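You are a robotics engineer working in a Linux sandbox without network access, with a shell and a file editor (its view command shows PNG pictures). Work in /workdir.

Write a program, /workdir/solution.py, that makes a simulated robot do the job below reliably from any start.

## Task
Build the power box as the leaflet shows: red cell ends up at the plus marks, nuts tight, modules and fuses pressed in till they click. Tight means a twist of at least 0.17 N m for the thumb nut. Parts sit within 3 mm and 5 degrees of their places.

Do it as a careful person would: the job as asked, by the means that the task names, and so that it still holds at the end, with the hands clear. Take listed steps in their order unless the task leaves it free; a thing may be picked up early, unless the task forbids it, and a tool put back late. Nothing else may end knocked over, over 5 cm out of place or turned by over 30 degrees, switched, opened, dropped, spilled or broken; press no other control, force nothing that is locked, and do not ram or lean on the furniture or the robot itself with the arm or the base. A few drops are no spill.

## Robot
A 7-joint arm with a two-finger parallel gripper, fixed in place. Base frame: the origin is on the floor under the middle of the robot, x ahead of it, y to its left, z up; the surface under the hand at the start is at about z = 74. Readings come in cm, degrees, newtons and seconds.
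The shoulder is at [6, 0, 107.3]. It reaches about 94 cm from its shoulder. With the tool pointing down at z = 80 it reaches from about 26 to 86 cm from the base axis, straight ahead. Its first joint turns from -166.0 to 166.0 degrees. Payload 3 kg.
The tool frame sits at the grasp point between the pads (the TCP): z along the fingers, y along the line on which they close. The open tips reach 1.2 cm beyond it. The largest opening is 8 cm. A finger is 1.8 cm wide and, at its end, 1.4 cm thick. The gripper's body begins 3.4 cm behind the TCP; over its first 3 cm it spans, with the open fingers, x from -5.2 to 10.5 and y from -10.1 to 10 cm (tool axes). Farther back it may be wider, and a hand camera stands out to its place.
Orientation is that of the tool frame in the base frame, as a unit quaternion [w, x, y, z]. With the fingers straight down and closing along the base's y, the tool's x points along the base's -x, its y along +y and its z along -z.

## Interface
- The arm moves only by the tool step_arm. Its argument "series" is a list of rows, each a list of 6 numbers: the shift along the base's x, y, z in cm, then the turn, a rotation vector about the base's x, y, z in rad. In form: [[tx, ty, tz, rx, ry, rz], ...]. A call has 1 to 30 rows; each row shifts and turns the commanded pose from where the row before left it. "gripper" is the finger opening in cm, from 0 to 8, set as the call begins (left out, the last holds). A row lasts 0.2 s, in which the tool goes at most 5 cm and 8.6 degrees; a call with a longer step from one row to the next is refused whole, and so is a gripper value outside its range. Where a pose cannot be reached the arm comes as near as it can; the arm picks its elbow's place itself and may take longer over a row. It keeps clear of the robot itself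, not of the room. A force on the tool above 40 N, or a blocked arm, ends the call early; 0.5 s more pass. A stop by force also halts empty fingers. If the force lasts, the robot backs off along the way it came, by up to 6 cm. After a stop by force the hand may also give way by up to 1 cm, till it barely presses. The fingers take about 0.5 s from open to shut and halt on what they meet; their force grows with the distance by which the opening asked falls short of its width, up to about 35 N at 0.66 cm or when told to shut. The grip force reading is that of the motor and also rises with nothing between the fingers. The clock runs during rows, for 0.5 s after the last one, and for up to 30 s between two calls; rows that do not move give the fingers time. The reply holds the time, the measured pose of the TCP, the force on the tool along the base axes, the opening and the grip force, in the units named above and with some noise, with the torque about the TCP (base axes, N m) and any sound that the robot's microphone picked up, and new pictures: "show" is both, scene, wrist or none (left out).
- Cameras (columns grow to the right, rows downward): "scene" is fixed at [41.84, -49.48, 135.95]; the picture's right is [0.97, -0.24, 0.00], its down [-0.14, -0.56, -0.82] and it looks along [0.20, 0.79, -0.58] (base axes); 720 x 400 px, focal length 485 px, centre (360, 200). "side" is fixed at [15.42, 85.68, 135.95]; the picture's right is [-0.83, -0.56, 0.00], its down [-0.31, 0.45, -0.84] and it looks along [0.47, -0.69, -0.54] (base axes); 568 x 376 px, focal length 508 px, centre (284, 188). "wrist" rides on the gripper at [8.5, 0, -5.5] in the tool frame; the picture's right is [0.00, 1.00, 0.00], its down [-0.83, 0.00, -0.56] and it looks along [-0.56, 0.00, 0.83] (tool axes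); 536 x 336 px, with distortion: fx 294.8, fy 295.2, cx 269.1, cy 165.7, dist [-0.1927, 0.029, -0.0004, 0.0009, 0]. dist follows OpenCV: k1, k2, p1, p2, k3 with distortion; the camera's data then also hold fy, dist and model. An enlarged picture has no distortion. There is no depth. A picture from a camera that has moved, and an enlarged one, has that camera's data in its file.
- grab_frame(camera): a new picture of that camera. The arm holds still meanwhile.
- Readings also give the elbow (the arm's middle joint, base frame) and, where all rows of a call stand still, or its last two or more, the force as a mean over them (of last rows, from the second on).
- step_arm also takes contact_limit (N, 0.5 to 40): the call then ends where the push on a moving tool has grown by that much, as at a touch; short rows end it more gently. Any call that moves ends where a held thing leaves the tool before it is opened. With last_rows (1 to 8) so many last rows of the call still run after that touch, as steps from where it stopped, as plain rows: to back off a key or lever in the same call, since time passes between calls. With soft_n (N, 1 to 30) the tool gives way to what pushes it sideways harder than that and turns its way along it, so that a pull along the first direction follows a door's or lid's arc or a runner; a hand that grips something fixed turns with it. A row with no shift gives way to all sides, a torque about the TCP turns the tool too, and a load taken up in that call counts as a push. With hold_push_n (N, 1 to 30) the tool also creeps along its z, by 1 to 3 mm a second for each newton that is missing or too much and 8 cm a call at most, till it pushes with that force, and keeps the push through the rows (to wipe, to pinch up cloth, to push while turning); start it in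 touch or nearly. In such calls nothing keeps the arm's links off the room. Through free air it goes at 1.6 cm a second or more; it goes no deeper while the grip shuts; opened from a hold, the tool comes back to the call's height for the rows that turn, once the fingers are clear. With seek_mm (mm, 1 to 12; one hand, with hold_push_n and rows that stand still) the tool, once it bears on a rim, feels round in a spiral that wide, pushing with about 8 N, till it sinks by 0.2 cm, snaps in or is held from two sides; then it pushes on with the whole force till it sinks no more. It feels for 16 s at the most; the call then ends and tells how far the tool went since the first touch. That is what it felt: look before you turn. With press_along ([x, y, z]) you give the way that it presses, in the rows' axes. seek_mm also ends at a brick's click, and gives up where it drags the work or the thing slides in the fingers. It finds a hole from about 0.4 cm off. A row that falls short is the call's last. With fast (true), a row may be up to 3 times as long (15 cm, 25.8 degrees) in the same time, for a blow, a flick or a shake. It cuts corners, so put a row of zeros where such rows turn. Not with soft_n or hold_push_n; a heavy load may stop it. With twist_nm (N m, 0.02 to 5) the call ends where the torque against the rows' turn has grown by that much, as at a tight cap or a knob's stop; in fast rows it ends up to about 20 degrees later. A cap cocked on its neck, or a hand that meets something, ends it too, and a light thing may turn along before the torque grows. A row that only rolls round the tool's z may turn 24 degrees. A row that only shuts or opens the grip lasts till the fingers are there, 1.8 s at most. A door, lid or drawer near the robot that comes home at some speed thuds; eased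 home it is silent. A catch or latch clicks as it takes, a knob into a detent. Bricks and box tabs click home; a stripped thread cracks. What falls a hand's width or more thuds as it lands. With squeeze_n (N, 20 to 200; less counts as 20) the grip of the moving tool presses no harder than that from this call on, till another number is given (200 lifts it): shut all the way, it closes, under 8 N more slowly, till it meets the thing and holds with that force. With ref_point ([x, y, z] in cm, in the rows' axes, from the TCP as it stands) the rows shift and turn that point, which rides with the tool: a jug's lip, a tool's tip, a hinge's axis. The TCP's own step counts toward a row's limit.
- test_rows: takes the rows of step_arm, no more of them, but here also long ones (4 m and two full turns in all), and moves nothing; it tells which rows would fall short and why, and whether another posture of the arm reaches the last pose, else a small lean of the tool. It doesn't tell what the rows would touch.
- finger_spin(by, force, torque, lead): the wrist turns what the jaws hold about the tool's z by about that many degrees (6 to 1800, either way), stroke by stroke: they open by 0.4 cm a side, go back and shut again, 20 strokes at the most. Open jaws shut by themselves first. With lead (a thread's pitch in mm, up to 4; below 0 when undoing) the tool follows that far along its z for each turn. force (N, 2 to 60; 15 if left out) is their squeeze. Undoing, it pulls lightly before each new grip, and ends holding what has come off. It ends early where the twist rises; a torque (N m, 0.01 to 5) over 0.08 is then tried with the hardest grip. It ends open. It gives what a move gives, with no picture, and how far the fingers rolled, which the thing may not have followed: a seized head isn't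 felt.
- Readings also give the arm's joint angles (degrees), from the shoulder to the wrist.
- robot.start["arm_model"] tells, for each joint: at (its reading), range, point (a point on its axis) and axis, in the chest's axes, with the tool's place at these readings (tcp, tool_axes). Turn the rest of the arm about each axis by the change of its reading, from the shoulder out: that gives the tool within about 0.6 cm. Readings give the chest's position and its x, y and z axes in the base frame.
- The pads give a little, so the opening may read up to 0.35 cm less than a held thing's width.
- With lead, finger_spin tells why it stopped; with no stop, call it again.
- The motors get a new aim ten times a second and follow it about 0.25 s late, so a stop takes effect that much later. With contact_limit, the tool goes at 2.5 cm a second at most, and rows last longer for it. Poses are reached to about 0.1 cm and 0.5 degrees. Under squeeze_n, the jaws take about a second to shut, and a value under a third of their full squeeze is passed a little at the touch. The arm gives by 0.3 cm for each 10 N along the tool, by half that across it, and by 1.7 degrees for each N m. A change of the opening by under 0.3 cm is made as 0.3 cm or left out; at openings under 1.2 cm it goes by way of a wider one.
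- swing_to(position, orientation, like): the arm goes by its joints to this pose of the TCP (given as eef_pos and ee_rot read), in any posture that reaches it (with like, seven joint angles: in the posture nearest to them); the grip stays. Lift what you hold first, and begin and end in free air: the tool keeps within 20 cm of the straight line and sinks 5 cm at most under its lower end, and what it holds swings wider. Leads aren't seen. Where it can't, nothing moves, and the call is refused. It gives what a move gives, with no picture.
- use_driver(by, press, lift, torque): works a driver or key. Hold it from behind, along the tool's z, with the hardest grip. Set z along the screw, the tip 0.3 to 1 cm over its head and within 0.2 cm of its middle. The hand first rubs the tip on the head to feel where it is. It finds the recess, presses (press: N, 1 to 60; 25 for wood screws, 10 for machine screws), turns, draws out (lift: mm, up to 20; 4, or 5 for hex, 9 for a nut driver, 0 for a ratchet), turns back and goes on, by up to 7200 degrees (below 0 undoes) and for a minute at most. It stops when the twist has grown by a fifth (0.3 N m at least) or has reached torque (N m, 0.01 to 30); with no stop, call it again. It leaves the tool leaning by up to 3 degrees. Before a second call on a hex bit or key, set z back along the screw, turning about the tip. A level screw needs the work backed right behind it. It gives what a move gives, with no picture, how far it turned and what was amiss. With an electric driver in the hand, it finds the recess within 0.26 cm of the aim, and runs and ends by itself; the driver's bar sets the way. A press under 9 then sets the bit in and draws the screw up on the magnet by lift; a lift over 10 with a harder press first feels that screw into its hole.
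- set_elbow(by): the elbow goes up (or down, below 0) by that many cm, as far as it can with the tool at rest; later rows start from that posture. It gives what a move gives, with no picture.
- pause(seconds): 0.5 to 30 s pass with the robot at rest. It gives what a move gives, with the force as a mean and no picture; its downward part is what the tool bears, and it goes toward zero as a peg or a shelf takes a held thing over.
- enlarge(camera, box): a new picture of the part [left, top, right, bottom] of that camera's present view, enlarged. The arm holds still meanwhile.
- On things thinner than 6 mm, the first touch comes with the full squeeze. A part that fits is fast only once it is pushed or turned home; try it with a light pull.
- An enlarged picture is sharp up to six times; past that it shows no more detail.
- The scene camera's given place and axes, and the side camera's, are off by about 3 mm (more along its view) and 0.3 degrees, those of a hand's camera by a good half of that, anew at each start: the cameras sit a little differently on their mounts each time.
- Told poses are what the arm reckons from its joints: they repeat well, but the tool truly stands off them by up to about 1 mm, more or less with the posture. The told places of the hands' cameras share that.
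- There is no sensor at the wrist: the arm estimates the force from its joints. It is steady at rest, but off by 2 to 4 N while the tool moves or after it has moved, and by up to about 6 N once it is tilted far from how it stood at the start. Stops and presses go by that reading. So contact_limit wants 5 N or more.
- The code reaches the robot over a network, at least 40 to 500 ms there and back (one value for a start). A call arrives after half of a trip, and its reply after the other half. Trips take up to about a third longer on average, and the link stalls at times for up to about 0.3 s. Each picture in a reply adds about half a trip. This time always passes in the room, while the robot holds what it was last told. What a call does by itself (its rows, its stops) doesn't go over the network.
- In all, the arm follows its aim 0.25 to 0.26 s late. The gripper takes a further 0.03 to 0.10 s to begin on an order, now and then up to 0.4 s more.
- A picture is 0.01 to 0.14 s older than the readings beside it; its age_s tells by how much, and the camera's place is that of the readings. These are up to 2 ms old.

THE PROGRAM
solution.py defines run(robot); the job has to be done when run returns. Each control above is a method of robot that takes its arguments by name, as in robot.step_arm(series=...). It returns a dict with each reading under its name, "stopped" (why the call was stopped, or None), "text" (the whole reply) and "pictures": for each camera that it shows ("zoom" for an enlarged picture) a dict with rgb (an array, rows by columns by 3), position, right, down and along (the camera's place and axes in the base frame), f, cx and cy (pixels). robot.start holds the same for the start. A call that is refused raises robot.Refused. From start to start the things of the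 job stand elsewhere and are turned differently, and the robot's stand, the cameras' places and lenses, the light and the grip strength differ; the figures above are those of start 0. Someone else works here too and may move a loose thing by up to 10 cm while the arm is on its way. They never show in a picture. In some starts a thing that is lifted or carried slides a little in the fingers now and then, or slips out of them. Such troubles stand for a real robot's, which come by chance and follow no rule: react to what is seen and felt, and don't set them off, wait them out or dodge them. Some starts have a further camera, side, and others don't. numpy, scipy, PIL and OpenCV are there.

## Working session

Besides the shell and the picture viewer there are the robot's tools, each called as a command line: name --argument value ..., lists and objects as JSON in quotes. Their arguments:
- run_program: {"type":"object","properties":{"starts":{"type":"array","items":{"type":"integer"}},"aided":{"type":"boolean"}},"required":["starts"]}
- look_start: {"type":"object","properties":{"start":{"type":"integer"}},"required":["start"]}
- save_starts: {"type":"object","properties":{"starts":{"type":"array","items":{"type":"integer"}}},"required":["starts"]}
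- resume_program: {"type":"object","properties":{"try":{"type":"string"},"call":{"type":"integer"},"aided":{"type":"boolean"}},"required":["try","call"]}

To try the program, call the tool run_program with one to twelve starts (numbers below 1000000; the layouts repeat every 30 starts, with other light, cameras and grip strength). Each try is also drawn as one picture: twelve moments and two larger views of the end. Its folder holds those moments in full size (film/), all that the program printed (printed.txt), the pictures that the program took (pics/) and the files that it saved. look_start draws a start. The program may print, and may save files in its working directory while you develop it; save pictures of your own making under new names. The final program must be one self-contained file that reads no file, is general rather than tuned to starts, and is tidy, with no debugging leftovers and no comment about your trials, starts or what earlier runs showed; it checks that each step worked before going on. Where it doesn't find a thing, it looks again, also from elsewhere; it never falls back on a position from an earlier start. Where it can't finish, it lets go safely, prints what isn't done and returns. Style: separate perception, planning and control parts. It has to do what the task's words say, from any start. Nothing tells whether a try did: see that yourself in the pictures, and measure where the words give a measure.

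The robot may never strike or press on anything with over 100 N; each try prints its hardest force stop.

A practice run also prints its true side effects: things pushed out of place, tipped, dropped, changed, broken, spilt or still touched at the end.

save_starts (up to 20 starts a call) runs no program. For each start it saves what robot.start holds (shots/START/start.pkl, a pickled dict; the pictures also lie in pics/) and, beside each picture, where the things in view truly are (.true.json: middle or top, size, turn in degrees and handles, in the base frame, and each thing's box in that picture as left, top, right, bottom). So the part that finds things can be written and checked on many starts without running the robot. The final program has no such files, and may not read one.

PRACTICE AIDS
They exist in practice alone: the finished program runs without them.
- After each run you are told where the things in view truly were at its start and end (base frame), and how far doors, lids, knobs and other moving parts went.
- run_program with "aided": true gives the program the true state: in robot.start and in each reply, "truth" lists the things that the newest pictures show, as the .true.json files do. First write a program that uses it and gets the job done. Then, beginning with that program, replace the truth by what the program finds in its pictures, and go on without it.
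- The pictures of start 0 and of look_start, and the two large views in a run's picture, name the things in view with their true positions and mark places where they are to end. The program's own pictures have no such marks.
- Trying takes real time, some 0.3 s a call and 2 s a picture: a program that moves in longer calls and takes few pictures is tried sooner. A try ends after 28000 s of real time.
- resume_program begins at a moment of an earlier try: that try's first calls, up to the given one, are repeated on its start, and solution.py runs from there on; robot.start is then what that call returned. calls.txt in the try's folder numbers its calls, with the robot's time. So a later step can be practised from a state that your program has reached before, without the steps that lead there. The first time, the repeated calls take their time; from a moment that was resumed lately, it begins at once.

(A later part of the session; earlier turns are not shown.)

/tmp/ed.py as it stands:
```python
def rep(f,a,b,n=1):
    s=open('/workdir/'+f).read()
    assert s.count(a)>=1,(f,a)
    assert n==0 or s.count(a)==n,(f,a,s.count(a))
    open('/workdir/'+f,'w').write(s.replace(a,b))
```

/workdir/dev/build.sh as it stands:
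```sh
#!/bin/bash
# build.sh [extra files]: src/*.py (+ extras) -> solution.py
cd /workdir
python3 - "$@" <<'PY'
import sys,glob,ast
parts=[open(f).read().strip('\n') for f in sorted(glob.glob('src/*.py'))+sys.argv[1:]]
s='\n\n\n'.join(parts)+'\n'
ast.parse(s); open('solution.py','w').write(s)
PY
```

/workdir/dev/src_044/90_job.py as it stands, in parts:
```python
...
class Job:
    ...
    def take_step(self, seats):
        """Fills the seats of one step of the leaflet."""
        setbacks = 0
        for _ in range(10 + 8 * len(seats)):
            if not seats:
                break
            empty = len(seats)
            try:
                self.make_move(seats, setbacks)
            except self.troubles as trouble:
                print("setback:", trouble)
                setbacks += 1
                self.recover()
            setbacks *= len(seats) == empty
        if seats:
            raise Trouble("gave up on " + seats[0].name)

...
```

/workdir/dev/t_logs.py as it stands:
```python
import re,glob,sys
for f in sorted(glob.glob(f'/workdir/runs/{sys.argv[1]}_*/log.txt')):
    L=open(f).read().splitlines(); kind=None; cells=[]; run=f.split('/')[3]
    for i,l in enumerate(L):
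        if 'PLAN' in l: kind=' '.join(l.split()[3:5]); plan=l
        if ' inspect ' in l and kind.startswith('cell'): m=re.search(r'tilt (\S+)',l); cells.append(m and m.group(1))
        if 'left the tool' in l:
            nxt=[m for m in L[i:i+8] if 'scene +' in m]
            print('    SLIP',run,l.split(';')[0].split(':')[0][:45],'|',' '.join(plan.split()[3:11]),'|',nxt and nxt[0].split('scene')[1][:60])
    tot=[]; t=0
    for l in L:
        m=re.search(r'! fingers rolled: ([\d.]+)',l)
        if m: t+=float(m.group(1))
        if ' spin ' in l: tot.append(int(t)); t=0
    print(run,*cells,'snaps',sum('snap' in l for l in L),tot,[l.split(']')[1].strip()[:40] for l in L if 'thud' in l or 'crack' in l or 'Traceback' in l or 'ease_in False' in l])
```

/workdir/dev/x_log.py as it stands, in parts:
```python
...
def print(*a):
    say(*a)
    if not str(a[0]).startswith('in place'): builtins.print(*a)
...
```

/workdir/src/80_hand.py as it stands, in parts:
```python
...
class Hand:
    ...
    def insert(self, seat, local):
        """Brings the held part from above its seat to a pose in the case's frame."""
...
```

```bash
cd /workdir; cat > solution.py <<'E'
import numpy as np
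S=[0.0]*6
def look(robot,tag,r):
    T=[t for t in robot.enlarge(camera='wrist',box=[160,150,380,290]).get('truth') or [] if t['name']=='orange fuse']
    print(tag,r.get('eef_pos'),r.get('ft_force'),r.get('finger_gap'),r.get('gripper_force'),[(t['centre'],t['tilt']) for t in T])
def run(robot):
    gap=robot.start['finger_gap']
    for k in range(2):
        r=robot.step_arm(series=[[0,0,-.1,0,0,0],S]); look(robot,'down',r)
    r=robot.step_arm(series=[S]*2,gripper=gap+0.1); look(robot,'ease',r)
    r=robot.step_arm(series=[S]*2,gripper=gap+0.8); look(robot,'open',r)
E
```

```text
(no output)
```

resume_program --try "049_start905" --call 375 --aided true

```text
start 905: the program ran to its end; ended at 1066 s after 8 calls; force stops 0; side effects: none; picture: runs/051_start905/film.png
truly, at the start (base frame, cm): power box case middle [66.9, 19.3, 79.8], turned -92.0 degrees; battery cell middle [69.2, 39.5, 77.5], turned -15.0 degrees; battery cell middle [81.5, 24.5, 75.6], turned -166.0 degrees; battery cell middle [49.8, 39.9, 75.6], turned 157.0 degrees; battery cell middle [82.2, 46.3, 77.5], turned -3.0 degrees; copper link middle [51.9, 17.7, 74.6], turned -82.0 degrees; copper link middle [57.7, 42.7, 74.6], turned -4.0 degrees; clamp plate middle [50.9, 6.4, 74.5], turned 11.0 degrees; thumb nut middle [55.6, 32.2, 74.8], turned -93.0 degrees; thumb nut middle [49.7, 30.0, 74.8], turned -95.0 degrees; yellow fuse middle [60.3, -6.5, 76.1], turned -71.0 degrees; green fuse middle [79.7, -8.3, 74.4], turned 131.0 degrees; orange fuse middle [64.2, 2.7, 74.4], turned 171.0 degrees; usb module middle [72.3, -16.3, 76.0], turned -59.0 degrees; lamp module middle [73.9, 2.5, 76.0], turned -154.0 degrees
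truly, at the end (base frame, cm): power box case middle [66.9, 19.3, 79.8], turned -92.0 degrees; battery cell middle [64.9, 27.9, 79.0], turned -17.0 degrees; battery cell middle [69.4, 27.8, 79.0], turned 174.0 degrees; battery cell middle [64.6, 22.3, 79.0], turned 73.0 degrees; battery cell middle [69.3, 22.2, 79.0], turned -35.0 degrees; copper link middle [67.1, 27.9, 83.1], turned -91.0 degrees; copper link middle [67.0, 22.3, 83.1], turned -92.0 degrees; clamp plate middle [67.1, 25.1, 84.3], turned 89.0 degrees; thumb nut middle [67.2, 27.9, 85.6], turned 143.0 degrees; thumb nut middle [67.0, 22.3, 85.6], turned -83.0 degrees; yellow fuse middle [63.3, 16.6, 78.2], turned -91.0 degrees; green fuse middle [79.7, -8.3, 74.4], turned 131.0 degrees; orange fuse middle [69.2, 0.9, 74.4], turned -74.0 degrees; usb module middle [69.7, 15.5, 77.5], turned -92.0 degrees; lamp module middle [69.5, 10.1, 77.5], turned -140.0 degrees; fuse holder middle [61.0, -6.3, 75.1], turned -72.0 degrees
down [70.37, -3.05, 77.45] [0.2, 2.8, 4.3] 2.81 23.3 [([70.1, -2.0, 75.7], 0)]
down [70.37, -3.07, 77.44] [0.5, 4.0, 6.0] 2.81 22.8 [([70.1, -2.0, 75.7], 0)]
ease [70.36, -3.09, 77.43] [0.6, 2.7, 1.2] 2.92 0.1 [([69.2, 0.9, 74.4], 90)]
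open [70.36, -3.09, 77.43] [0.6, 2.8, 1.3] 3.61 0.0 [([69.2, 0.9, 74.4], 90)]
```

```bash
cd /workdir && sed -n 365,371p runs/049_start905/calls.txt; python3 dev/t_logs.py '0[34][0-9]' 2>/dev/null | grep SLIP | grep -E "SLIP 0(3[7-9]|4)" | cut -c9-150; grep -h calibrated runs/03[789]_*/log.txt runs/04[2349]_*/log.txt | grep -o "table [0-9.]*" | awk '{print $2}' | sort -n | awk '{a[NR]=$1} END{print a[1],a[int(NR*.1)],a[int(NR*.5)],a[int(NR*.9)],a[NR],NR}'
cat > solution.py <<'E'
import numpy as np
S=[0.0]*6
def run(robot):
    print(robot.start['eef_pos'],robot.start['ft_force'],robot.start['finger_gap'])
    for k in range(8):
        r=robot.step_arm(series=[[0,0,-.07,0,0,0],S,S]); print(r['eef_pos'],r['ft_force'])
E
```

```text
365 1034.4 s swing_to
366 1040.4 s step_arm
367 1040.6 s enlarge
368 1043.0 s step_arm
369 1044.9 s step_arm
370 1046.4 s step_arm
371 1053.2 s step_arm
 037_start13 [145 271s]    ! stopped in row 6 | copper link [64.4, 54.6, 74.7] HOME yaw 29>0 |  + [('copper link', [58.0, 50.0, 75.0])] - []
 038_start17 [299 850s]    ! stopped in row 20 | yellow fuse [52.0, -10.1, 74.5] stage [52.0, -8.0] |  + [('yellow fuse', [53.0, -11.0, 75.0])
 039_start62 [127 232s]    ! stopped in row 4 | copper link [47.5, 20.3, 74.7] HOME yaw -258>89 |  + [('copper link', [48.0, 20.0, 75.0])] - [
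 039_start62 [169 311s]    ! stopped in row 5 | clamp plate [47.6, 2.6, 74.6] HOME yaw -264>89 |  + [('clamp plate', [47.0, 3.0, 75.0])] - []
 039_start62 [292 833s]    ! stopped in row 12 | orange fuse [70.2, -15.3, 74.5] stage [72.0, -14.0] |  + [('orange fuse', [71.0, -16.0, 75.0]
 039_start62 [438 1084s]    ! stopped in row 11 | green fuse [54.0, -32.0, 75.8] HOME yaw 75>89 |  + [('green fuse', [58.0, -18.0, 76.0])] - [
 042_start151 [196 440s]    ! stopped in row 5 | copper link [87.5, 23.7, 74.8] HOME yaw -191>-262 |  + [('copper link', [82.0, 26.0, 75.0])] 
 043_start431 [127 240s]    ! stopped in row 7 | copper link [80.5, 16.7, 74.7] HOME yaw -196>88 |  + [('copper link', [80.0, 17.0, 75.0])] - 
 043_start431 [139 265s]    ! stopped in row 8 | copper link [80.0, 16.9, 74.7] HOME yaw -192>88 |  + [('copper link', [80.0, 17.0, 75.0])] - 
 043_start431 [337 920s]    ! stopped in row 8 | orange fuse [46.0, -30.0, 75.8] HOME yaw -0>88 |  + [('orange fuse', [50.0, -28.0, 76.0])] - 
 043_start431 [459 1129s]    ! stopped in row 4 | green fuse [52.0, -39.9, 75.8] HOME yaw 74>88 |  + [('green fuse', [51.0, -41.0, 75.0])] - [
 044_start338 [439 1105s]    ! stopped in row 4 | yellow fuse [45.1, -7.2, 74.5] stage [46.0, -6.0] |  + [('yellow fuse', [45.0, -7.0, 75.0])]
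 044_start647 [336 1006s]    ! stopped in row 1 | orange fuse [68.8, -16.1, 74.4] stage [60.0, -28.0] |  + [('orange fuse', [60.0, -28.0, 76.0
 049_start1033 [373 1049s]    ! stopped in row 4 | orange fuse [51.8, 4.2, 75.7] HOME yaw 29>-270 | []
 049_start843 [400 1202s]    ! stopped in row 21 | yellow fuse [52.0, -32.0, 74.5] stage [52.0, -30.0] |  + [('yellow fuse', [49.0, -31.0, 74.
 049_start843 [413 1230s]    ! stopped in row 4 | yellow fuse [48.9, -30.8, 74.5] stage [52.0, -30.0] |  + [('yellow fuse', [49.0, -31.0, 74.0
 049_start937 [340 1041s]    ! stopped in row 16 | orange fuse [60.0, -2.1, 74.5] stage [60.0, -2.0] |  + [('orange fuse', [60.0, -2.0, 76.0])
 049_start969 [142 274s]    ! stopped in row 12 | copper link [58.1, 52.2, 74.7] HOME yaw 1>51 |  + [('copper link', [61.0, 45.0, 75.0])] - []
73.95 74.02 74.08 74.13 74.17 60
```

resume_program --try "049_start905" --call 369 --aided true

```text
start 905: the program ran to its end; ended at 1056 s after 8 calls; force stops 0; side effects: none; picture: runs/052_start905/film.png
truly, at the start (base frame, cm): power box case middle [66.9, 19.3, 79.8], turned -92.0 degrees; battery cell middle [69.2, 39.5, 77.5], turned -15.0 degrees; battery cell middle [81.5, 24.5, 75.6], turned -166.0 degrees; battery cell middle [49.8, 39.9, 75.6], turned 157.0 degrees; battery cell middle [82.2, 46.3, 77.5], turned -3.0 degrees; copper link middle [51.9, 17.7, 74.6], turned -82.0 degrees; copper link middle [57.7, 42.7, 74.6], turned -4.0 degrees; clamp plate middle [50.9, 6.4, 74.5], turned 11.0 degrees; thumb nut middle [55.6, 32.2, 74.8], turned -93.0 degrees; thumb nut middle [49.7, 30.0, 74.8], turned -95.0 degrees; yellow fuse middle [60.3, -6.5, 76.1], turned -71.0 degrees; green fuse middle [79.7, -8.3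, 74.4], turned 131.0 degrees; orange fuse middle [64.2, 2.7, 74.4], turned 171.0 degrees; usb module middle [72.3, -16.3, 76.0], turned -59.0 degrees; lamp module middle [73.9, 2.5, 76.0], turned -154.0 degrees
truly, at the end (base frame, cm): power box case middle [66.9, 19.3, 79.8], turned -92.0 degrees; battery cell middle [64.9, 27.9, 79.0], turned -17.0 degrees; battery cell middle [69.4, 27.8, 79.0], turned 174.0 degrees; battery cell middle [64.6, 22.3, 79.0], turned 73.0 degrees; battery cell middle [69.3, 22.2, 79.0], turned -35.0 degrees; copper link middle [67.1, 27.9, 83.1], turned -91.0 degrees; copper link middle [67.0, 22.3, 83.1], turned -92.0 degrees; clamp plate middle [67.1, 25.1, 84.3], turned 89.0 degrees; thumb nut middle [67.2, 27.9, 85.6], turned 143.0 degrees; thumb nut middle [67.0, 22.3, 85.6], turned -83.0 degrees; yellow fuse middle [63.3, 16.6, 78.2], turned -91.0 degrees; green fuse middle [79.7, -8.3, 74.4], turned 131.0 degrees; orange fuse middle [70.1, -2.0, 74.4], turned 117.0 degrees; usb module middle [69.7, 15.5, 77.5], turned -92.0 degrees; lamp module middle [69.5, 10.1, 77.5], turned -140.0 degrees; fuse holder middle [61.0, -6.3, 75.1], turned -72.0 degrees
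[70.82, -3.55, 75.54] [0.9, 0.9, 2.0] 4.9
[70.83, -3.56, 75.57] [0.8, 0.9, 2.1]
[70.84, -3.56, 75.52] [0.4, 1.5, 3.8]
[70.84, -3.56, 75.52] [-0.3, 1.7, 5.0]
[70.84, -3.56, 75.52] [-1.5, 1.8, 7.2]
[70.84, -3.56, 75.52] [-2.6, 2.0, 9.5]
[70.84, -3.56, 75.52] [-2.6, 2.0, 9.6]
[70.84, -3.56, 75.52] [-3.6, 2.2, 11.8]
[70.84, -3.56, 75.52] [-4.7, 2.4, 14.0]
```

```bash
cd /workdir && python3 - <<'E'
import sys; sys.path.insert(0,'dev')
from ed import rep
rep('src/90_job.py','range(10 + 8 * len(seats))','range(10 + 12 * len(seats))')
E
grep -H "PLAN drag" runs/03[6-9]_*/log.txt runs/04*/log.txt | sed 's|runs/||; s|/log.txt||' | cut -c1-110; dev/build.sh dev/x_log.py; python3 -c "print([(s,s%30) for s in (1050,1085,1118,1150,1182,1215,1246,1277,1308,1339,1351,1389)])"
```

```text
038_start15:[315 939s] PLAN drag yellow fuse [68.4, -16.2, 74.6] [8.7, -2.3, 0.0] pitch 0
039_start130:[57 115s] PLAN drag cell [83.2, 32.8, 75.7] [-0.5, 3.0, -0.0] pitch -18
039_start130:[180 417s] PLAN drag clamp plate [59.9, 11.8, 74.6] [-2.9, -0.8, 0.0] pitch 0
039_start36:[131 302s] PLAN drag clamp plate [60.8, 10.9, 74.5] [-6.0, -10.4, 0.0] pitch 0
039_start38:[53 92s] PLAN drag cell [79.4, 27.1, 75.7] [-8.3, 3.5, 0.0] pitch 0
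039_start38:[288 864s] PLAN drag green fuse [79.6, -11.1, 74.6] [-3.0, -5.2, 0.0] pitch 0
039_start42:[259 733s] PLAN drag orange fuse [57.6, -9.4, 74.5] [-9.0, 0.0, 0.0] pitch 0
039_start49:[170 396s] PLAN drag clamp plate [53.0, 22.1, 74.6] [-6.0, 0.0, 0.0] pitch 0
039_start49:[320 1011s] PLAN drag orange fuse [66.3, 8.6, 74.6] [12.0, 0.0, 0.0] pitch 0
039_start49:[391 1176s] PLAN drag yellow fuse [70.1, 3.4, 74.6] [5.8, 1.6, 0.0] pitch 0
039_start75:[349 1042s] PLAN drag yellow fuse [68.5, -16.1, 74.5] [8.7, -2.3, 0.0] pitch 0
039_start91:[173 347s] PLAN drag case [75.8, 17.3, 79.8] [-4.5, -0.4, 0.0] pitch 0
039_start93:[315 992s] PLAN drag orange fuse [66.3, -31.6, 74.5] [5.8, -1.6, 0.0] pitch 0
042_start123:[304 885s] PLAN drag orange fuse [66.4, -31.4, 74.6] [5.8, -1.6, 0.0] pitch 0
042_start151:[177 389s] PLAN drag case [75.9, 17.1, 79.9] [-4.5, -0.4, 0.0] pitch 0
042_start151:[216 483s] PLAN drag copper link [82.2, 25.7, 74.8] [2.9, 0.8, 0.0] pitch -12
042_start151:[226 523s] PLAN drag copper link [84.7, 26.4, 74.8] [2.6, -1.5, 0.0] pitch -18
042_start151:[253 634s] PLAN drag case [72.0, 16.8, 79.9] [-2.7, -3.6, 0.0] pitch 0
042_start66:[133 298s] PLAN drag clamp plate [60.8, 10.9, 74.6] [-2.3, -8.7, 0.0] pitch 0
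043_start338:[53 102s] PLAN drag cell [79.5, 27.0, 75.7] [-8.3, 3.5, 0.0] pitch 0
043_start400:[57 116s] PLAN drag cell [83.3, 32.7, 75.8] [-0.4, 3.0, -0.0] pitch -18
043_start400:[182 410s] PLAN drag clamp plate [60.0, 11.8, 74.7] [-2.9, -0.8, 0.0] pitch 0
043_start462:[261 812s] PLAN drag orange fuse [57.7, -9.4, 74.5] [-9.0, 0.0, 0.0] pitch 0
044_start338:[53 96s] PLAN drag cell [79.5, 27.0, 75.7] [-8.3, 3.5, 0.0] pitch 0
044_start338:[302 852s] PLAN drag green fuse [79.6, -11.1, 74.5] [-3.0, -5.2, 0.0] pitch 0
044_start585:[307 889s] PLAN drag yellow fuse [68.5, -16.2, 74.5] [8.7, -2.3, 0.0] pitch 0
044_start709:[168 352s] PLAN drag clamp plate [53.1, 22.1, 74.6] [-6.0, 0.0, 0.0] pitch 0
044_start709:[317 934s] PLAN drag orange fuse [66.3, 8.6, 74.5] [12.0, 0.0, 0.0] pitch 0
044_start709:[388 1076s] PLAN drag yellow fuse [70.2, 3.4, 74.5] [5.8, 1.6, 0.0] pitch 0
044_start721:[173 343s] PLAN drag case [75.9, 17.2, 79.8] [-4.5, -0.4, 0.0] pitch 0
044_start753:[310 901s] PLAN drag orange fuse [66.5, -31.4, 74.5] [5.8, -1.6, 0.0] pitch 0
044_start786:[131 252s] PLAN drag clamp plate [60.7, 11.1, 74.6] [-2.3, -8.7, 0.0] pitch 0
044_start786:[141 275s] PLAN drag clamp plate [58.5, 2.6, 74.6] [-2.9, -0.8, 0.0] pitch 0
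049_start721:[177 354s] PLAN drag case [75.9, 17.2, 79.8] [-4.5, -0.4, 0.0] pitch 0
049_start786:[133 263s] PLAN drag clamp plate [60.7, 11.1, 74.6] [-6.0, -10.4, 0.0] pitch 0
049_start843:[301 978s] PLAN drag orange fuse [66.4, -31.5, 74.5] [5.8, -1.6, 0.0] pitch 0
[(1050, 0), (1085, 5), (1118, 8), (1150, 10), (1182, 12), (1215, 15), (1246, 16), (1277, 17), (1308, 18), (1339, 19), (1351, 1), (1389, 9)]
```

run_program --starts '[1050,1085,1118,1150,1182,1215,1246,1277,1308,1339,1351,1389]' --aided true

```text
start 1050: the program ran to its end; ended at 1080 s after 426 calls; force stops 0; side effects: none; picture: runs/053_start1050/film.png
truly, at the start (base frame, cm): power box case middle [65.7, 19.0, 79.8], turned -82.0 degrees; battery cell middle [62.2, 41.0, 77.5], turned 30.0 degrees; battery cell middle [70.8, 37.7, 75.6], turned -121.0 degrees; battery cell middle [66.1, 51.3, 75.6], turned -97.0 degrees; battery cell middle [73.3, 44.7, 77.5], turned 29.0 degrees; copper link middle [69.1, 56.4, 74.6], turned 90.0 degrees; copper link middle [50.7, 42.0, 74.6], turned 27.0 degrees; clamp plate middle [50.3, 11.5, 74.5], turned 15.0 degrees; thumb nut middle [50.6, 33.8, 74.8], turned 94.0 degrees; thumb nut middle [51.4, 22.8, 74.8], turned -38.0 degrees; yellow fuse middle [56.0, -5.2, 76.1], turned -103.0 degrees; green fuse middle [72.7, -8.0, 74.4], turned 147.0 degrees; orange fuse middle [65.3, -2.1, 74.4], turned -91.0 degrees; usb module middle [80.7, -4.1, 76.0], turned 99.0 degrees; lamp module middle [81.9, 8.4, 76.0], turned -37.0 degrees
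truly, at the end (base frame, cm): power box case middle [65.5, 19.0, 79.8], turned -81.0 degrees; battery cell middle [62.0, 27.2, 79.0], turned 23.0 degrees; battery cell middle [66.6, 27.8, 79.0], turned 115.0 degrees; battery cell middle [62.9, 21.6, 79.0], turned 160.0 degrees; battery cell middle [67.4, 22.4, 79.0], turned 97.0 degrees; copper link middle [65.1, 22.1, 83.1], turned 100.0 degrees; copper link middle [64.2, 27.5, 83.1], turned 99.0 degrees; clamp plate middle [64.6, 24.7, 84.3], turned 99.0 degrees; thumb nut middle [64.2, 27.5, 85.6], turned -68.0 degrees; thumb nut middle [65.1, 22.0, 85.6], turned -33.0 degrees; yellow fuse middle [62.5, 15.7, 78.2], turned -82.0 degrees; green fuse middle [63.1, 12.2, 78.2], turned -81.0 degrees; orange fuse middle [63.6, 8.8, 78.3], turned -81.0 degrees; usb module middle [69.1, 15.8, 77.5], turned -81.0 degrees; lamp module middle [69.9, 10.5, 77.5], turned -28.0 degrees; fuse holder middle [56.1, -5.3, 75.1], turned -103.0 degrees
setback: the fingers did not close on the thumb nut as they should
the power box is built

start 1085: the program ran to its end; ended at 1201 s after 449 calls; force stops 0; side effects: none; picture: runs/053_start1085/film.png
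truly, at the start (base frame, cm): power box case middle [66.9, 19.3, 79.8], turned -92.0 degrees; battery cell middle [69.2, 39.5, 77.5], turned -15.0 degrees; battery cell middle [81.5, 24.5, 75.6], turned -166.0 degrees; battery cell middle [49.8, 39.9, 75.6], turned 157.0 degrees; battery cell middle [82.2, 46.3, 77.5], turned -3.0 degrees; copper link middle [51.9, 17.7, 74.6], turned -82.0 degrees; copper link middle [57.7, 42.7, 74.6], turned -4.0 degrees; clamp plate middle [50.9, 6.4, 74.5], turned 11.0 degrees; thumb nut middle [55.6, 32.2, 74.8], turned -93.0 degrees; thumb nut middle [49.7, 30.0, 74.8], turned -95.0 degrees; yellow fuse middle [60.3, -6.5, 76.1], turned -71.0 degrees; green fuse middle [79.7, -8.3, 74.4], turned 131.0 degrees; orange fuse middle [64.2, 2.7, 74.4], turned 171.0 degrees; usb module middle [72.3, -16.3, 76.0], turned -59.0 degrees; lamp module middle [73.9, 2.5, 76.0], turned -154.0 degrees; fuse holder middle [60.3, -6.5, 75.1], turned -71.0 degrees
truly, at the end (base frame, cm): power box case middle [66.8, 19.3, 79.8], turned -92.0 degrees; battery cell middle [64.9, 27.9, 79.0], turned -17.0 degrees; battery cell middle [69.5, 27.8, 79.0], turned 174.0 degrees; battery cell middle [64.7, 22.4, 79.0], turned 74.0 degrees; battery cell middle [69.3, 22.3, 79.0], turned -35.0 degrees; copper link middle [67.1, 27.9, 83.1], turned -92.0 degrees; copper link middle [66.9, 22.4, 83.1], turned -92.0 degrees; clamp plate middle [67.0, 25.1, 84.3], turned 88.0 degrees; thumb nut middle [67.1, 27.9, 85.6], turned 142.0 degrees; thumb nut middle [66.9, 22.3, 85.6], turned -93.0 degrees; yellow fuse middle [63.2, 16.7, 78.2], turned -93.0 degrees; green fuse middle [63.1, 13.2, 78.2], turned -92.0 degrees; orange fuse middle [63.0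, 9.7, 78.2], turned -92.0 degrees; usb module middle [69.7, 15.5, 77.5], turned -92.0 degrees; lamp module middle [69.5, 10.1, 77.5], turned -140.0 degrees; fuse holder middle [60.3, -6.5, 75.1], turned -71.0 degrees
the power box is built

start 1118: the program ran to its end; ended at 1176 s after 464 calls; force stops 0; side effects: none; picture: runs/053_start1118/film.png
truly, at the start (base frame, cm): power box case middle [76.4, 8.2, 79.8], turned -90.0 degrees; battery cell middle [65.3, 17.2, 77.5], turned -23.0 degrees; battery cell middle [79.4, 27.0, 75.6], turned -113.0 degrees; battery cell middle [59.7, 37.4, 75.6], turned 162.0 degrees; battery cell middle [70.3, 38.2, 77.5], turned -14.0 degrees; copper link middle [61.8, -1.1, 74.6], turned 151.0 degrees; copper link middle [53.3, 20.7, 74.6], turned 73.0 degrees; clamp plate middle [58.4, 10.9, 74.5], turned -101.0 degrees; thumb nut middle [44.1, 25.1, 74.8], turned -129.0 degrees; thumb nut middle [49.0, 2.7, 74.8], turned 42.0 degrees; yellow fuse middle [45.1, -7.2, 74.4], turned 123.0 degrees; green fuse middle [79.6, -11.1, 74.4], turned -178.0 degrees; orange fuse middle [53.7, -6.8, 74.4], turned -10.0 degrees; usb module middle [85.2, -16.7, 76.0], turned 93.0 degrees; lamp module middle [72.5, -12.3, 76.0], turned -169.0 degrees
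truly, at the end (base frame, cm): power box case middle [76.4, 8.3, 79.8], turned -90.0 degrees; battery cell middle [74.0, 16.8, 79.0], turned -22.0 degrees; battery cell middle [78.7, 16.8, 79.0], turned 64.0 degrees; battery cell middle [74.0, 11.3, 79.0], turned 74.0 degrees; battery cell middle [78.7, 11.3, 79.0], turned -30.0 degrees; copper link middle [76.3, 16.8, 83.1], turned 90.0 degrees; copper link middle [76.4, 11.3, 83.1], turned 90.0 degrees; clamp plate middle [76.4, 14.0, 84.3], turned -90.0 degrees; thumb nut middle [76.4, 11.3, 85.6], turned 139.0 degrees; thumb nut middle [76.4, 16.9, 85.6], turned 25.0 degrees; yellow fuse middle [72.9, 5.4, 78.2], turned 91.0 degrees; green fuse middle [72.9, 1.9, 78.2], turned 90.0 degrees; orange fuse middle [72.9, -1.6, 78.3], turned 90.0 degrees; usb module middle [79.4, 4.6, 77.5], turned -91.0 degrees; lamp module middle [79.4, -0.8, 77.5], turned -154.0 degrees; power box leaflet middle [97.6, 9.4, 87.3], turned -92.0 degrees
the power box is built

start 1150: the program ran to its end; ended at 1193 s after 452 calls; force stops 0; side effects: none; picture: runs/053_start1150/film.png
truly, at the start (base frame, cm): power box case middle [74.6, 10.9, 79.8], turned -92.0 degrees; battery cell middle [61.8, 26.7, 77.5], turned 6.0 degrees; battery cell middle [83.3, 32.8, 75.6], turned -13.0 degrees; battery cell middle [67.2, 42.3, 75.6], turned -46.0 degrees; battery cell middle [68.4, 32.8, 77.5], turned 22.0 degrees; copper link middle [47.3, 25.7, 74.6], turned -89.0 degrees; copper link middle [59.3, 31.1, 74.6], turned -89.0 degrees; clamp plate middle [59.9, 11.8, 74.5], turned -80.0 degrees; thumb nut middle [50.5, 20.6, 74.8], turned -72.0 degrees; thumb nut middle [51.3, 1.7, 74.8], turned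 -26.0 degrees; yellow fuse middle [56.0, -12.2, 76.1], turned -56.0 degrees; green fuse middle [80.4, -13.8, 74.4], turned -130.0 degrees; orange fuse middle [75.5, -6.6, 74.4], turned -64.0 degrees; usb module middle [83.1, -22.1, 76.0], turned -81.0 degrees; lamp module middle [81.3, -5.6, 76.0], turned 15.0 degrees
truly, at the end (base frame, cm): power box case middle [74.6, 11.0, 79.8], turned -92.0 degrees; battery cell middle [72.6, 19.6, 79.0], turned 6.0 degrees; battery cell middle [77.1, 19.5, 79.0], turned -111.0 degrees; battery cell middle [72.4, 14.0, 79.0], turned 89.0 degrees; battery cell middle [77.0, 13.9, 79.0], turned 6.0 degrees; copper link middle [74.7, 14.0, 83.1], turned -91.0 degrees; copper link middle [74.9, 19.6, 83.1], turned -91.0 degrees; clamp plate middle [74.7, 16.7, 84.3], turned -91.0 degrees; thumb nut middle [74.7, 14.0, 85.6], turned -173.0 degrees; thumb nut middle [74.8, 19.5, 85.6], turned -49.0 degrees; yellow fuse middle [71.0, 8.2, 78.2], turned -92.0 degrees; green fuse middle [70.9, 4.8, 78.2], turned -92.0 degrees; orange fuse middle [70.8, 1.3, 78.2], turned -92.0 degrees; usb module middle [77.5, 7.2, 77.5], turned -92.0 degrees; lamp module middle [77.3, 1.8, 77.5], turned 14.0 degrees; fuse holder middle [56.0, -12.2, 75.1], turned -56.0 degrees
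the power box is built

start 1182: the program ran to its end; ended at 1133 s after 441 calls; force stops 0; side effects: none; picture: runs/053_start1182/film.png
truly, at the start (base frame, cm): power box case middle [69.8, 5.8, 79.8], turned -171.0 degrees; battery cell middle [70.1, 26.2, 77.5], turned -29.0 degrees; battery cell middle [77.6, 30.8, 75.6], turned -173.0 degrees; battery cell middle [58.9, 45.2, 75.6], turned -40.0 degrees; battery cell middle [72.8, 39.1, 77.5], turned -22.0 degrees; copper link middle [59.7, 32.6, 74.6], turned 58.0 degrees; copper link middle [42.9, 18.3, 74.6], turned -93.0 degrees; clamp plate middle [48.8, -9.1, 74.5], turned -25.0 degrees; thumb nut middle [65.4, 19.2, 74.8], turned 176.0 degrees; thumb nut middle [46.9, -0.3, 74.8], turned -39.0 degrees; yellow fuse middle [73.0, -19.0, 74.4], turned 123.0 degrees; green fuse middle [53.9, -24.2, 74.4], turned 139.0 degrees; orange fuse middle [57.6, -9.4, 74.4], turned 69.0 degrees; usb module middle [81.5, -14.2, 76.0], turned -80.0 degrees; lamp module middle [70.6, -8.7, 76.0], turned 169.0 degrees; fuse holder middle [63.0, -13.5, 75.1], turned -90.0 degrees
truly, at the end (base frame, cm): power box case middle [69.8, 5.8, 79.8], turned -171.0 degrees; battery cell middle [78.0, 9.4, 79.0], turned -50.0 degrees; battery cell middle [78.6, 4.9, 79.0], turned 99.0 degrees; battery cell middle [72.4, 8.6, 79.0], turned 83.0 degrees; battery cell middle [73.1, 3.9, 79.0], turned -44.0 degrees; copper link middle [78.3, 7.2, 83.1], turned 9.0 degrees; copper link middle [72.8, 6.3, 83.1], turned -170.0 degrees; clamp plate middle [75.5, 6.7, 84.3], turned 10.0 degrees; thumb nut middle [78.3, 7.1, 85.6], turned 40.0 degrees; thumb nut middle [72.8, 6.3, 85.6], turned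 -18.0 degrees; yellow fuse middle [66.5, 8.8, 78.2], turned -171.0 degrees; green fuse middle [63.0, 8.3, 78.2], turned -171.0 degrees; orange fuse middle [59.6, 7.7, 78.3], turned -170.0 degrees; usb module middle [66.6, 2.3, 77.5], turned -172.0 degrees; lamp module middle [61.3, 1.4, 77.5], turned 178.0 degrees; fuse holder middle [63.0, -13.5, 75.1], turned -90.0 degrees
setback: the views of the case do not agree
setback: the copper link is not where it was
the power box is built

start 1215: the program ran to its end; ended at 1170 s after 447 calls; force stops 2, the hardest at 44 N; side effects: none; picture: runs/053_start1215/film.png
truly, at the start (base frame, cm): 
truly, at the end (base frame, cm): power box case middle [65.9, 4.6, 79.8], turned -88.0 degrees; battery cell middle [63.3, 13.1, 79.0], turned -11.0 degrees; battery cell middle [67.9, 13.3, 79.0], turned -134.0 degrees; battery cell middle [63.5, 7.6, 79.0], turned 137.0 degrees; battery cell middle [68.1, 7.7, 79.0], turned -25.0 degrees; copper link middle [65.7, 13.2, 83.1], turned -87.0 degrees; copper link middle [65.8, 7.6, 83.1], turned -88.0 degrees; clamp plate middle [65.8, 10.4, 84.3], turned -88.0 degrees; thumb nut middle [65.8, 7.6, 85.6], turned -93.0 degrees; thumb nut middle [65.6, 13.2, 85.6], turned -102.0 degrees; yellow fuse middle [62.5, 1.7, 78.2], turned -88.0 degrees; green fuse middle [62.6, -1.8, 78.2], turned 92.0 degrees; orange fuse middle [62.7, -5.3, 78.2], turned 92.0 degrees; usb module middle [69.0, 1.0, 77.5], turned -87.0 degrees; lamp module middle [69.2, -4.4, 77.5], turned -89.0 degrees; fuse holder middle [63.0, -18.5, 75.1], turned -90.0 degrees
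the power box is built

start 1246: the program ran to its end; ended at 1189 s after 439 calls; force stops 0; side effects: none; picture: runs/053_start1246/film.png
truly, at the start (base frame, cm): power box case middle [65.8, 8.5, 79.8], turned -90.0 degrees; battery cell middle [61.5, 28.3, 77.5], turned 5.0 degrees; battery cell middle [78.7, 20.6, 75.6], turned 94.0 degrees; battery cell middle [62.0, 34.2, 77.5], turned -76.0 degrees; battery cell middle [71.7, 38.0, 77.5], turned -35.0 degrees; copper link middle [51.0, 36.7, 74.6], turned 151.0 degrees; copper link middle [80.2, 1.7, 74.6], turned 138.0 degrees; clamp plate middle [44.9, 25.9, 74.5], turned 82.0 degrees; thumb nut middle [48.2, 12.2, 74.8], turned -115.0 degrees; thumb nut middle [49.4, 5.6, 74.8], turned -124.0 degrees; yellow fuse middle [56.1, -9.9, 74.4], turned 99.0 degrees; green fuse middle [56.1, -20.5, 74.4], turned -141.0 degrees; orange fuse middle [50.4, -5.5, 76.1], turned -74.0 degrees; usb module middle [80.5, -13.2, 76.0], turned -96.0 degrees; lamp module middle [64.8, -13.6, 76.0], turned -3.0 degrees; fuse holder middle [51.5, -9.4, 75.1], turned -74.0 degrees
truly, at the end (base frame, cm): power box case middle [65.7, 8.6, 79.8], turned -90.0 degrees; battery cell middle [63.4, 17.1, 79.0], turned -10.0 degrees; battery cell middle [63.5, 11.6, 79.0], turned 141.0 degrees; battery cell middle [67.9, 17.2, 79.0], turned -91.0 degrees; battery cell middle [68.0, 11.6, 79.0], turned -50.0 degrees; copper link middle [65.7, 11.6, 83.1], turned 91.0 degrees; copper link middle [65.6, 17.1, 83.1], turned 90.0 degrees; clamp plate middle [65.7, 14.4, 84.3], turned 91.0 degrees; thumb nut middle [65.7, 11.6, 85.6], turned -102.0 degrees; thumb nut middle [65.7, 17.2, 85.6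], turned 127.0 degrees; yellow fuse middle [62.3, 5.7, 78.3], turned -90.0 degrees; green fuse middle [62.3, 2.2, 78.2], turned -89.0 degrees; orange fuse middle [62.3, -1.3, 78.2], turned -90.0 degrees; usb module middle [68.8, 4.9, 77.5], turned -89.0 degrees; lamp module middle [68.8, -0.5, 77.5], turned 13.0 degrees; fuse holder middle [51.5, -9.4, 75.1], turned -74.0 degrees
setback: the yellow fuse is not where it was
setback: the green fuse is not where it was
setback: it found no way there; nothing moved
the power box is built

start 1277: the program ran to its end; ended at 1145 s after 412 calls; force stops 0; side effects: none; picture: runs/053_start1277/film.png
truly, at the start (base frame, cm): 
truly, at the end (base frame, cm): power box case middle [64.7, 10.1, 79.8], turned -100.0 degrees; battery cell middle [63.9, 18.9, 79.0], turned -6.0 degrees; battery cell middle [68.4, 18.2, 79.0], turned -91.0 degrees; battery cell middle [63.0, 13.5, 79.0], turned -55.0 degrees; battery cell middle [67.5, 12.7, 79.0], turned 25.0 degrees; copper link middle [66.2, 18.6, 83.1], turned 80.0 degrees; copper link middle [65.2, 13.0, 83.1], turned 80.0 degrees; clamp plate middle [65.7, 15.8, 84.3], turned -100.0 degrees; thumb nut middle [66.1, 18.6, 85.6], turned 129.0 degrees; thumb nut middle [65.2, 13.1, 85.6], turned 38.0 degrees; yellow fuse middle [60.7, 7.9, 78.2], turned -100.0 degrees; green fuse middle [60.2, 4.5, 78.3], turned -100.0 degrees; orange fuse middle [59.6, 1.0, 78.2], turned -100.0 degrees; usb module middle [67.0, 6.0, 77.6], turned -99.0 degrees; lamp module middle [66.1, 0.6, 77.5], turned -155.0 degrees; fuse holder middle [63.0, -13.5, 75.1], turned -90.0 degrees
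the power box is built

start 1308: the program ran to its end; ended at 1059 s after 405 calls; force stops 0; side effects: none; picture: runs/053_start1308/film.png
truly, at the start (base frame, cm): power box case middle [76.8, 11.2, 79.8], turned 88.0 degrees; battery cell middle [62.0, 24.7, 77.5], turned 6.0 degrees; battery cell middle [83.0, 29.8, 75.6], turned 173.0 degrees; battery cell middle [70.1, 30.5, 77.5], turned -104.0 degrees; battery cell middle [69.3, 39.7, 77.5], turned 8.0 degrees; copper link middle [45.9, 25.3, 74.6], turned 110.0 degrees; copper link middle [63.0, 8.2, 74.6], turned 126.0 degrees; clamp plate middle [45.9, 13.4, 74.5], turned 20.0 degrees; thumb nut middle [56.6, 13.3, 74.8], turned -33.0 degrees; thumb nut middle [64.1, 16.9, 74.8], turned 77.0 degrees; yellow fuse middle [80.0, -22.7, 74.4], turned 19.0 degrees; green fuse middle [65.4, -21.0, 74.4], turned 81.0 degrees; orange fuse middle [63.6, -6.1, 76.1], turned -116.0 degrees; usb module middle [75.8, -15.6, 76.0], turned -70.0 degrees; lamp module middle [75.2, -9.1, 76.0], turned -65.0 degrees; fuse holder middle [61.8, -9.7, 75.1], turned -116.0 degrees
truly, at the end (base frame, cm): power box case middle [76.8, 11.2, 79.8], turned 88.0 degrees; battery cell middle [78.7, 2.5, 79.0], turned -11.0 degrees; battery cell middle [78.9, 8.2, 79.0], turned 145.0 degrees; battery cell middle [74.2, 2.6, 79.0], turned -122.0 degrees; battery cell middle [74.4, 8.3, 79.0], turned -10.0 degrees; copper link middle [76.7, 8.3, 83.1], turned 88.0 degrees; copper link middle [76.4, 2.6, 83.1], turned 88.0 degrees; clamp plate middle [76.5, 5.4, 84.3], turned 88.0 degrees; thumb nut middle [76.6, 8.2, 85.6], turned -129.0 degrees; thumb nut middle [76.5, 2.6, 85.6], turned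 30.0 degrees; yellow fuse middle [80.4, 13.9, 78.2], turned -92.0 degrees; green fuse middle [80.5, 17.4, 78.2], turned 88.0 degrees; orange fuse middle [80.6, 20.9, 78.2], turned -92.0 degrees; usb module middle [73.9, 15.0, 77.5], turned 88.0 degrees; lamp module middle [74.1, 20.4, 77.5], turned -37.0 degrees; power box leaflet middle [103.8, 12.6, 87.3], turned -88.0 degrees
setback: the fingers did not close on the clamp plate as they should
the power box is built

start 1339: the program ran to its end; ended at 2472 s after 912 calls; force stops 1, the hardest at 40 N; side effects: none; picture: runs/053_start1339/film.png
truly, at the start (base frame, cm): power box case middle [67.0, 25.4, 79.8], turned -90.0 degrees; battery cell middle [71.4, 43.5, 77.5], turned 22.0 degrees; battery cell middle [78.9, 43.5, 75.6], turned 24.0 degrees; battery cell middle [51.5, 51.3, 75.6], turned 135.0 degrees; battery cell middle [65.8, 46.1, 77.5], turned -4.0 degrees; copper link middle [45.5, 31.7, 74.6], turned -7.0 degrees; copper link middle [81.3, 20.6, 74.6], turned -6.0 degrees; clamp plate middle [53.1, 22.1, 74.5], turned -84.0 degrees; thumb nut middle [50.7, 38.0, 74.8], turned -63.0 degrees; thumb nut middle [53.4, 32.0, 74.8], turned 77.0 degrees; yellow fuse middle [70.2, 3.4, 74.4], turned -118.0 degrees; green fuse middle [66.7, -3.6, 76.1], turned -80.0 degrees; orange fuse middle [66.3, 8.6, 74.4], turned -38.0 degrees; usb module middle [77.9, 2.5, 76.0], turned 16.0 degrees; lamp module middle [81.2, 10.1, 76.0], turned -43.0 degrees
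truly, at the end (base frame, cm): power box case middle [67.0, 25.3, 79.8], turned -90.0 degrees; battery cell middle [64.6, 34.0, 79.0], turned 23.0 degrees; battery cell middle [69.3, 33.9, 79.0], turned 162.0 degrees; battery cell middle [64.7, 28.4, 79.0], turned -45.0 degrees; battery cell middle [69.3, 28.4, 79.0], turned -18.0 degrees; copper link middle [67.0, 28.3, 83.1], turned -90.0 degrees; copper link middle [67.0, 34.0, 83.1], turned 90.0 degrees; clamp plate middle [67.0, 31.1, 84.3], turned -90.0 degrees; thumb nut middle [66.9, 33.9, 85.6], turned -109.0 degrees; thumb nut middle [67.0, 28.3, 85.6], turned -6.0 degrees; yellow fuse middle [63.5, 22.5, 78.2], turned -90.0 degrees; green fuse middle [63.6, 19.0, 78.2], turned -90.0 degrees; orange fuse middle [63.6, 15.5, 78.2], turned 90.0 degrees; usb module middle [70.0, 21.7, 77.5], turned -90.0 degrees; lamp module middle [70.1, 16.3, 77.6], turned -43.0 degrees; fuse holder middle [66.0, 0.3, 75.1], turned -80.0 degrees
setback: a thumb nut is not in its place
setback: the thumb nut is not where it was
setback: a thumb nut is not where it was
setback: a thumb nut is not where it was
setback: a thumb nut is not where it was
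setback: a thumb nut is not where it was
setback: a thumb nut is not where it was
setback: the thumb nut is not where it was
setback: a thumb nut is not where it was
setback: a thumb nut has slid in the fingers
setback: a thumb nut is not where it was
setback: a thumb nut has slid in the fingers
setback: a thumb nut has slid in the fingers
setback: a thumb nut has slid in the fingers
setback: a thumb nut is not where it was
setback: a thumb nut has slid in the fingers
setback: a thumb nut is not where it was
setback: a thumb nut has slid in the fingers
setback: a thumb nut is not where it was
setback: the thumb nut is not where it was
setback: a thumb nut has slid in the fingers
setback: the thumb nut is not where it was
setback: a thumb nut is not in its place
setback: a thumb nut is not where it was
the power box is built

start 1351: the program ran to its end; ended at 1318 s after 555 calls; force stops 0; side effects: none; picture: runs/053_start1351/film.png
truly, at the start (base frame, cm): 
truly, at the end (base frame, cm): power box case middle [71.8, 17.1, 79.8], turned -81.0 degrees; battery cell middle [68.1, 25.1, 79.0], turned -25.0 degrees; battery cell middle [72.6, 26.0, 79.0], turned 54.0 degrees; battery cell middle [69.0, 19.6, 79.0], turned -115.0 degrees; battery cell middle [73.5, 20.5, 79.0], turned 22.0 degrees; copper link middle [70.4, 25.5, 83.1], turned -80.0 degrees; copper link middle [71.3, 20.1, 83.1], turned -80.0 degrees; clamp plate middle [70.9, 22.8, 84.3], turned 100.0 degrees; thumb nut middle [71.3, 20.0, 85.6], turned 174.0 degrees; thumb nut middle [70.4, 25.6, 85.6], turned -65.0 degrees; yellow fuse middle [68.8, 13.7, 78.2], turned -80.0 degrees; green fuse middle [69.4, 10.3, 78.2], turned 99.0 degrees; orange fuse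 middle [70.0, 6.8, 78.2], turned -81.0 degrees; usb module middle [75.4, 13.9, 77.5], turned -80.0 degrees; lamp module middle [76.3, 8.6, 77.5], turned 14.0 degrees; fuse holder middle [70.3, -7.1, 75.1], turned -83.0 degrees
setback: the orange fuse slipped out of the fingers
setback: the orange fuse slipped out of the fingers
the power box is built

start 1389: the program ran to its end; ended at 1319 s after 448 calls; force stops 0; side effects: none; picture: runs/053_start1389/film.png
truly, at the start (base frame, cm): 
truly, at the end (base frame, cm): power box case middle [66.6, 15.2, 79.8], turned -129.0 degrees; battery cell middle [70.2, 23.3, 79.0], turned -4.0 degrees; battery cell middle [73.8, 20.5, 79.0], turned -96.0 degrees; battery cell middle [66.8, 19.1, 79.0], turned 134.0 degrees; battery cell middle [70.4, 16.2, 79.0], turned -33.0 degrees; copper link middle [72.1, 22.0, 83.1], turned 51.0 degrees; copper link middle [68.6, 17.6, 83.1], turned 52.0 degrees; clamp plate middle [70.3, 19.7, 84.3], turned -129.0 degrees; thumb nut middle [68.5, 17.6, 85.6], turned -119.0 degrees; thumb nut middle [72.0, 21.9, 85.6], turned -72.0 degrees; yellow fuse middle [62.1, 15.3, 78.2], turned 51.0 degrees; green fuse middle [59.9, 12.5, 78.2], turned -129.0 degrees; orange fuse middle [57.7, 9.8, 78.2], turned 51.0 degrees; usb module middle [66.6, 10.5, 77.5], turned -129.0 degrees; lamp module middle [63.2, 6.3, 77.5], turned 4.0 degrees; fuse holder middle [63.0, -8.5, 75.1], turned -90.0 degrees
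setback: the fingers did not close on the lamp module as they should
setback: the lamp module slipped out of the fingers
the power box is built
```

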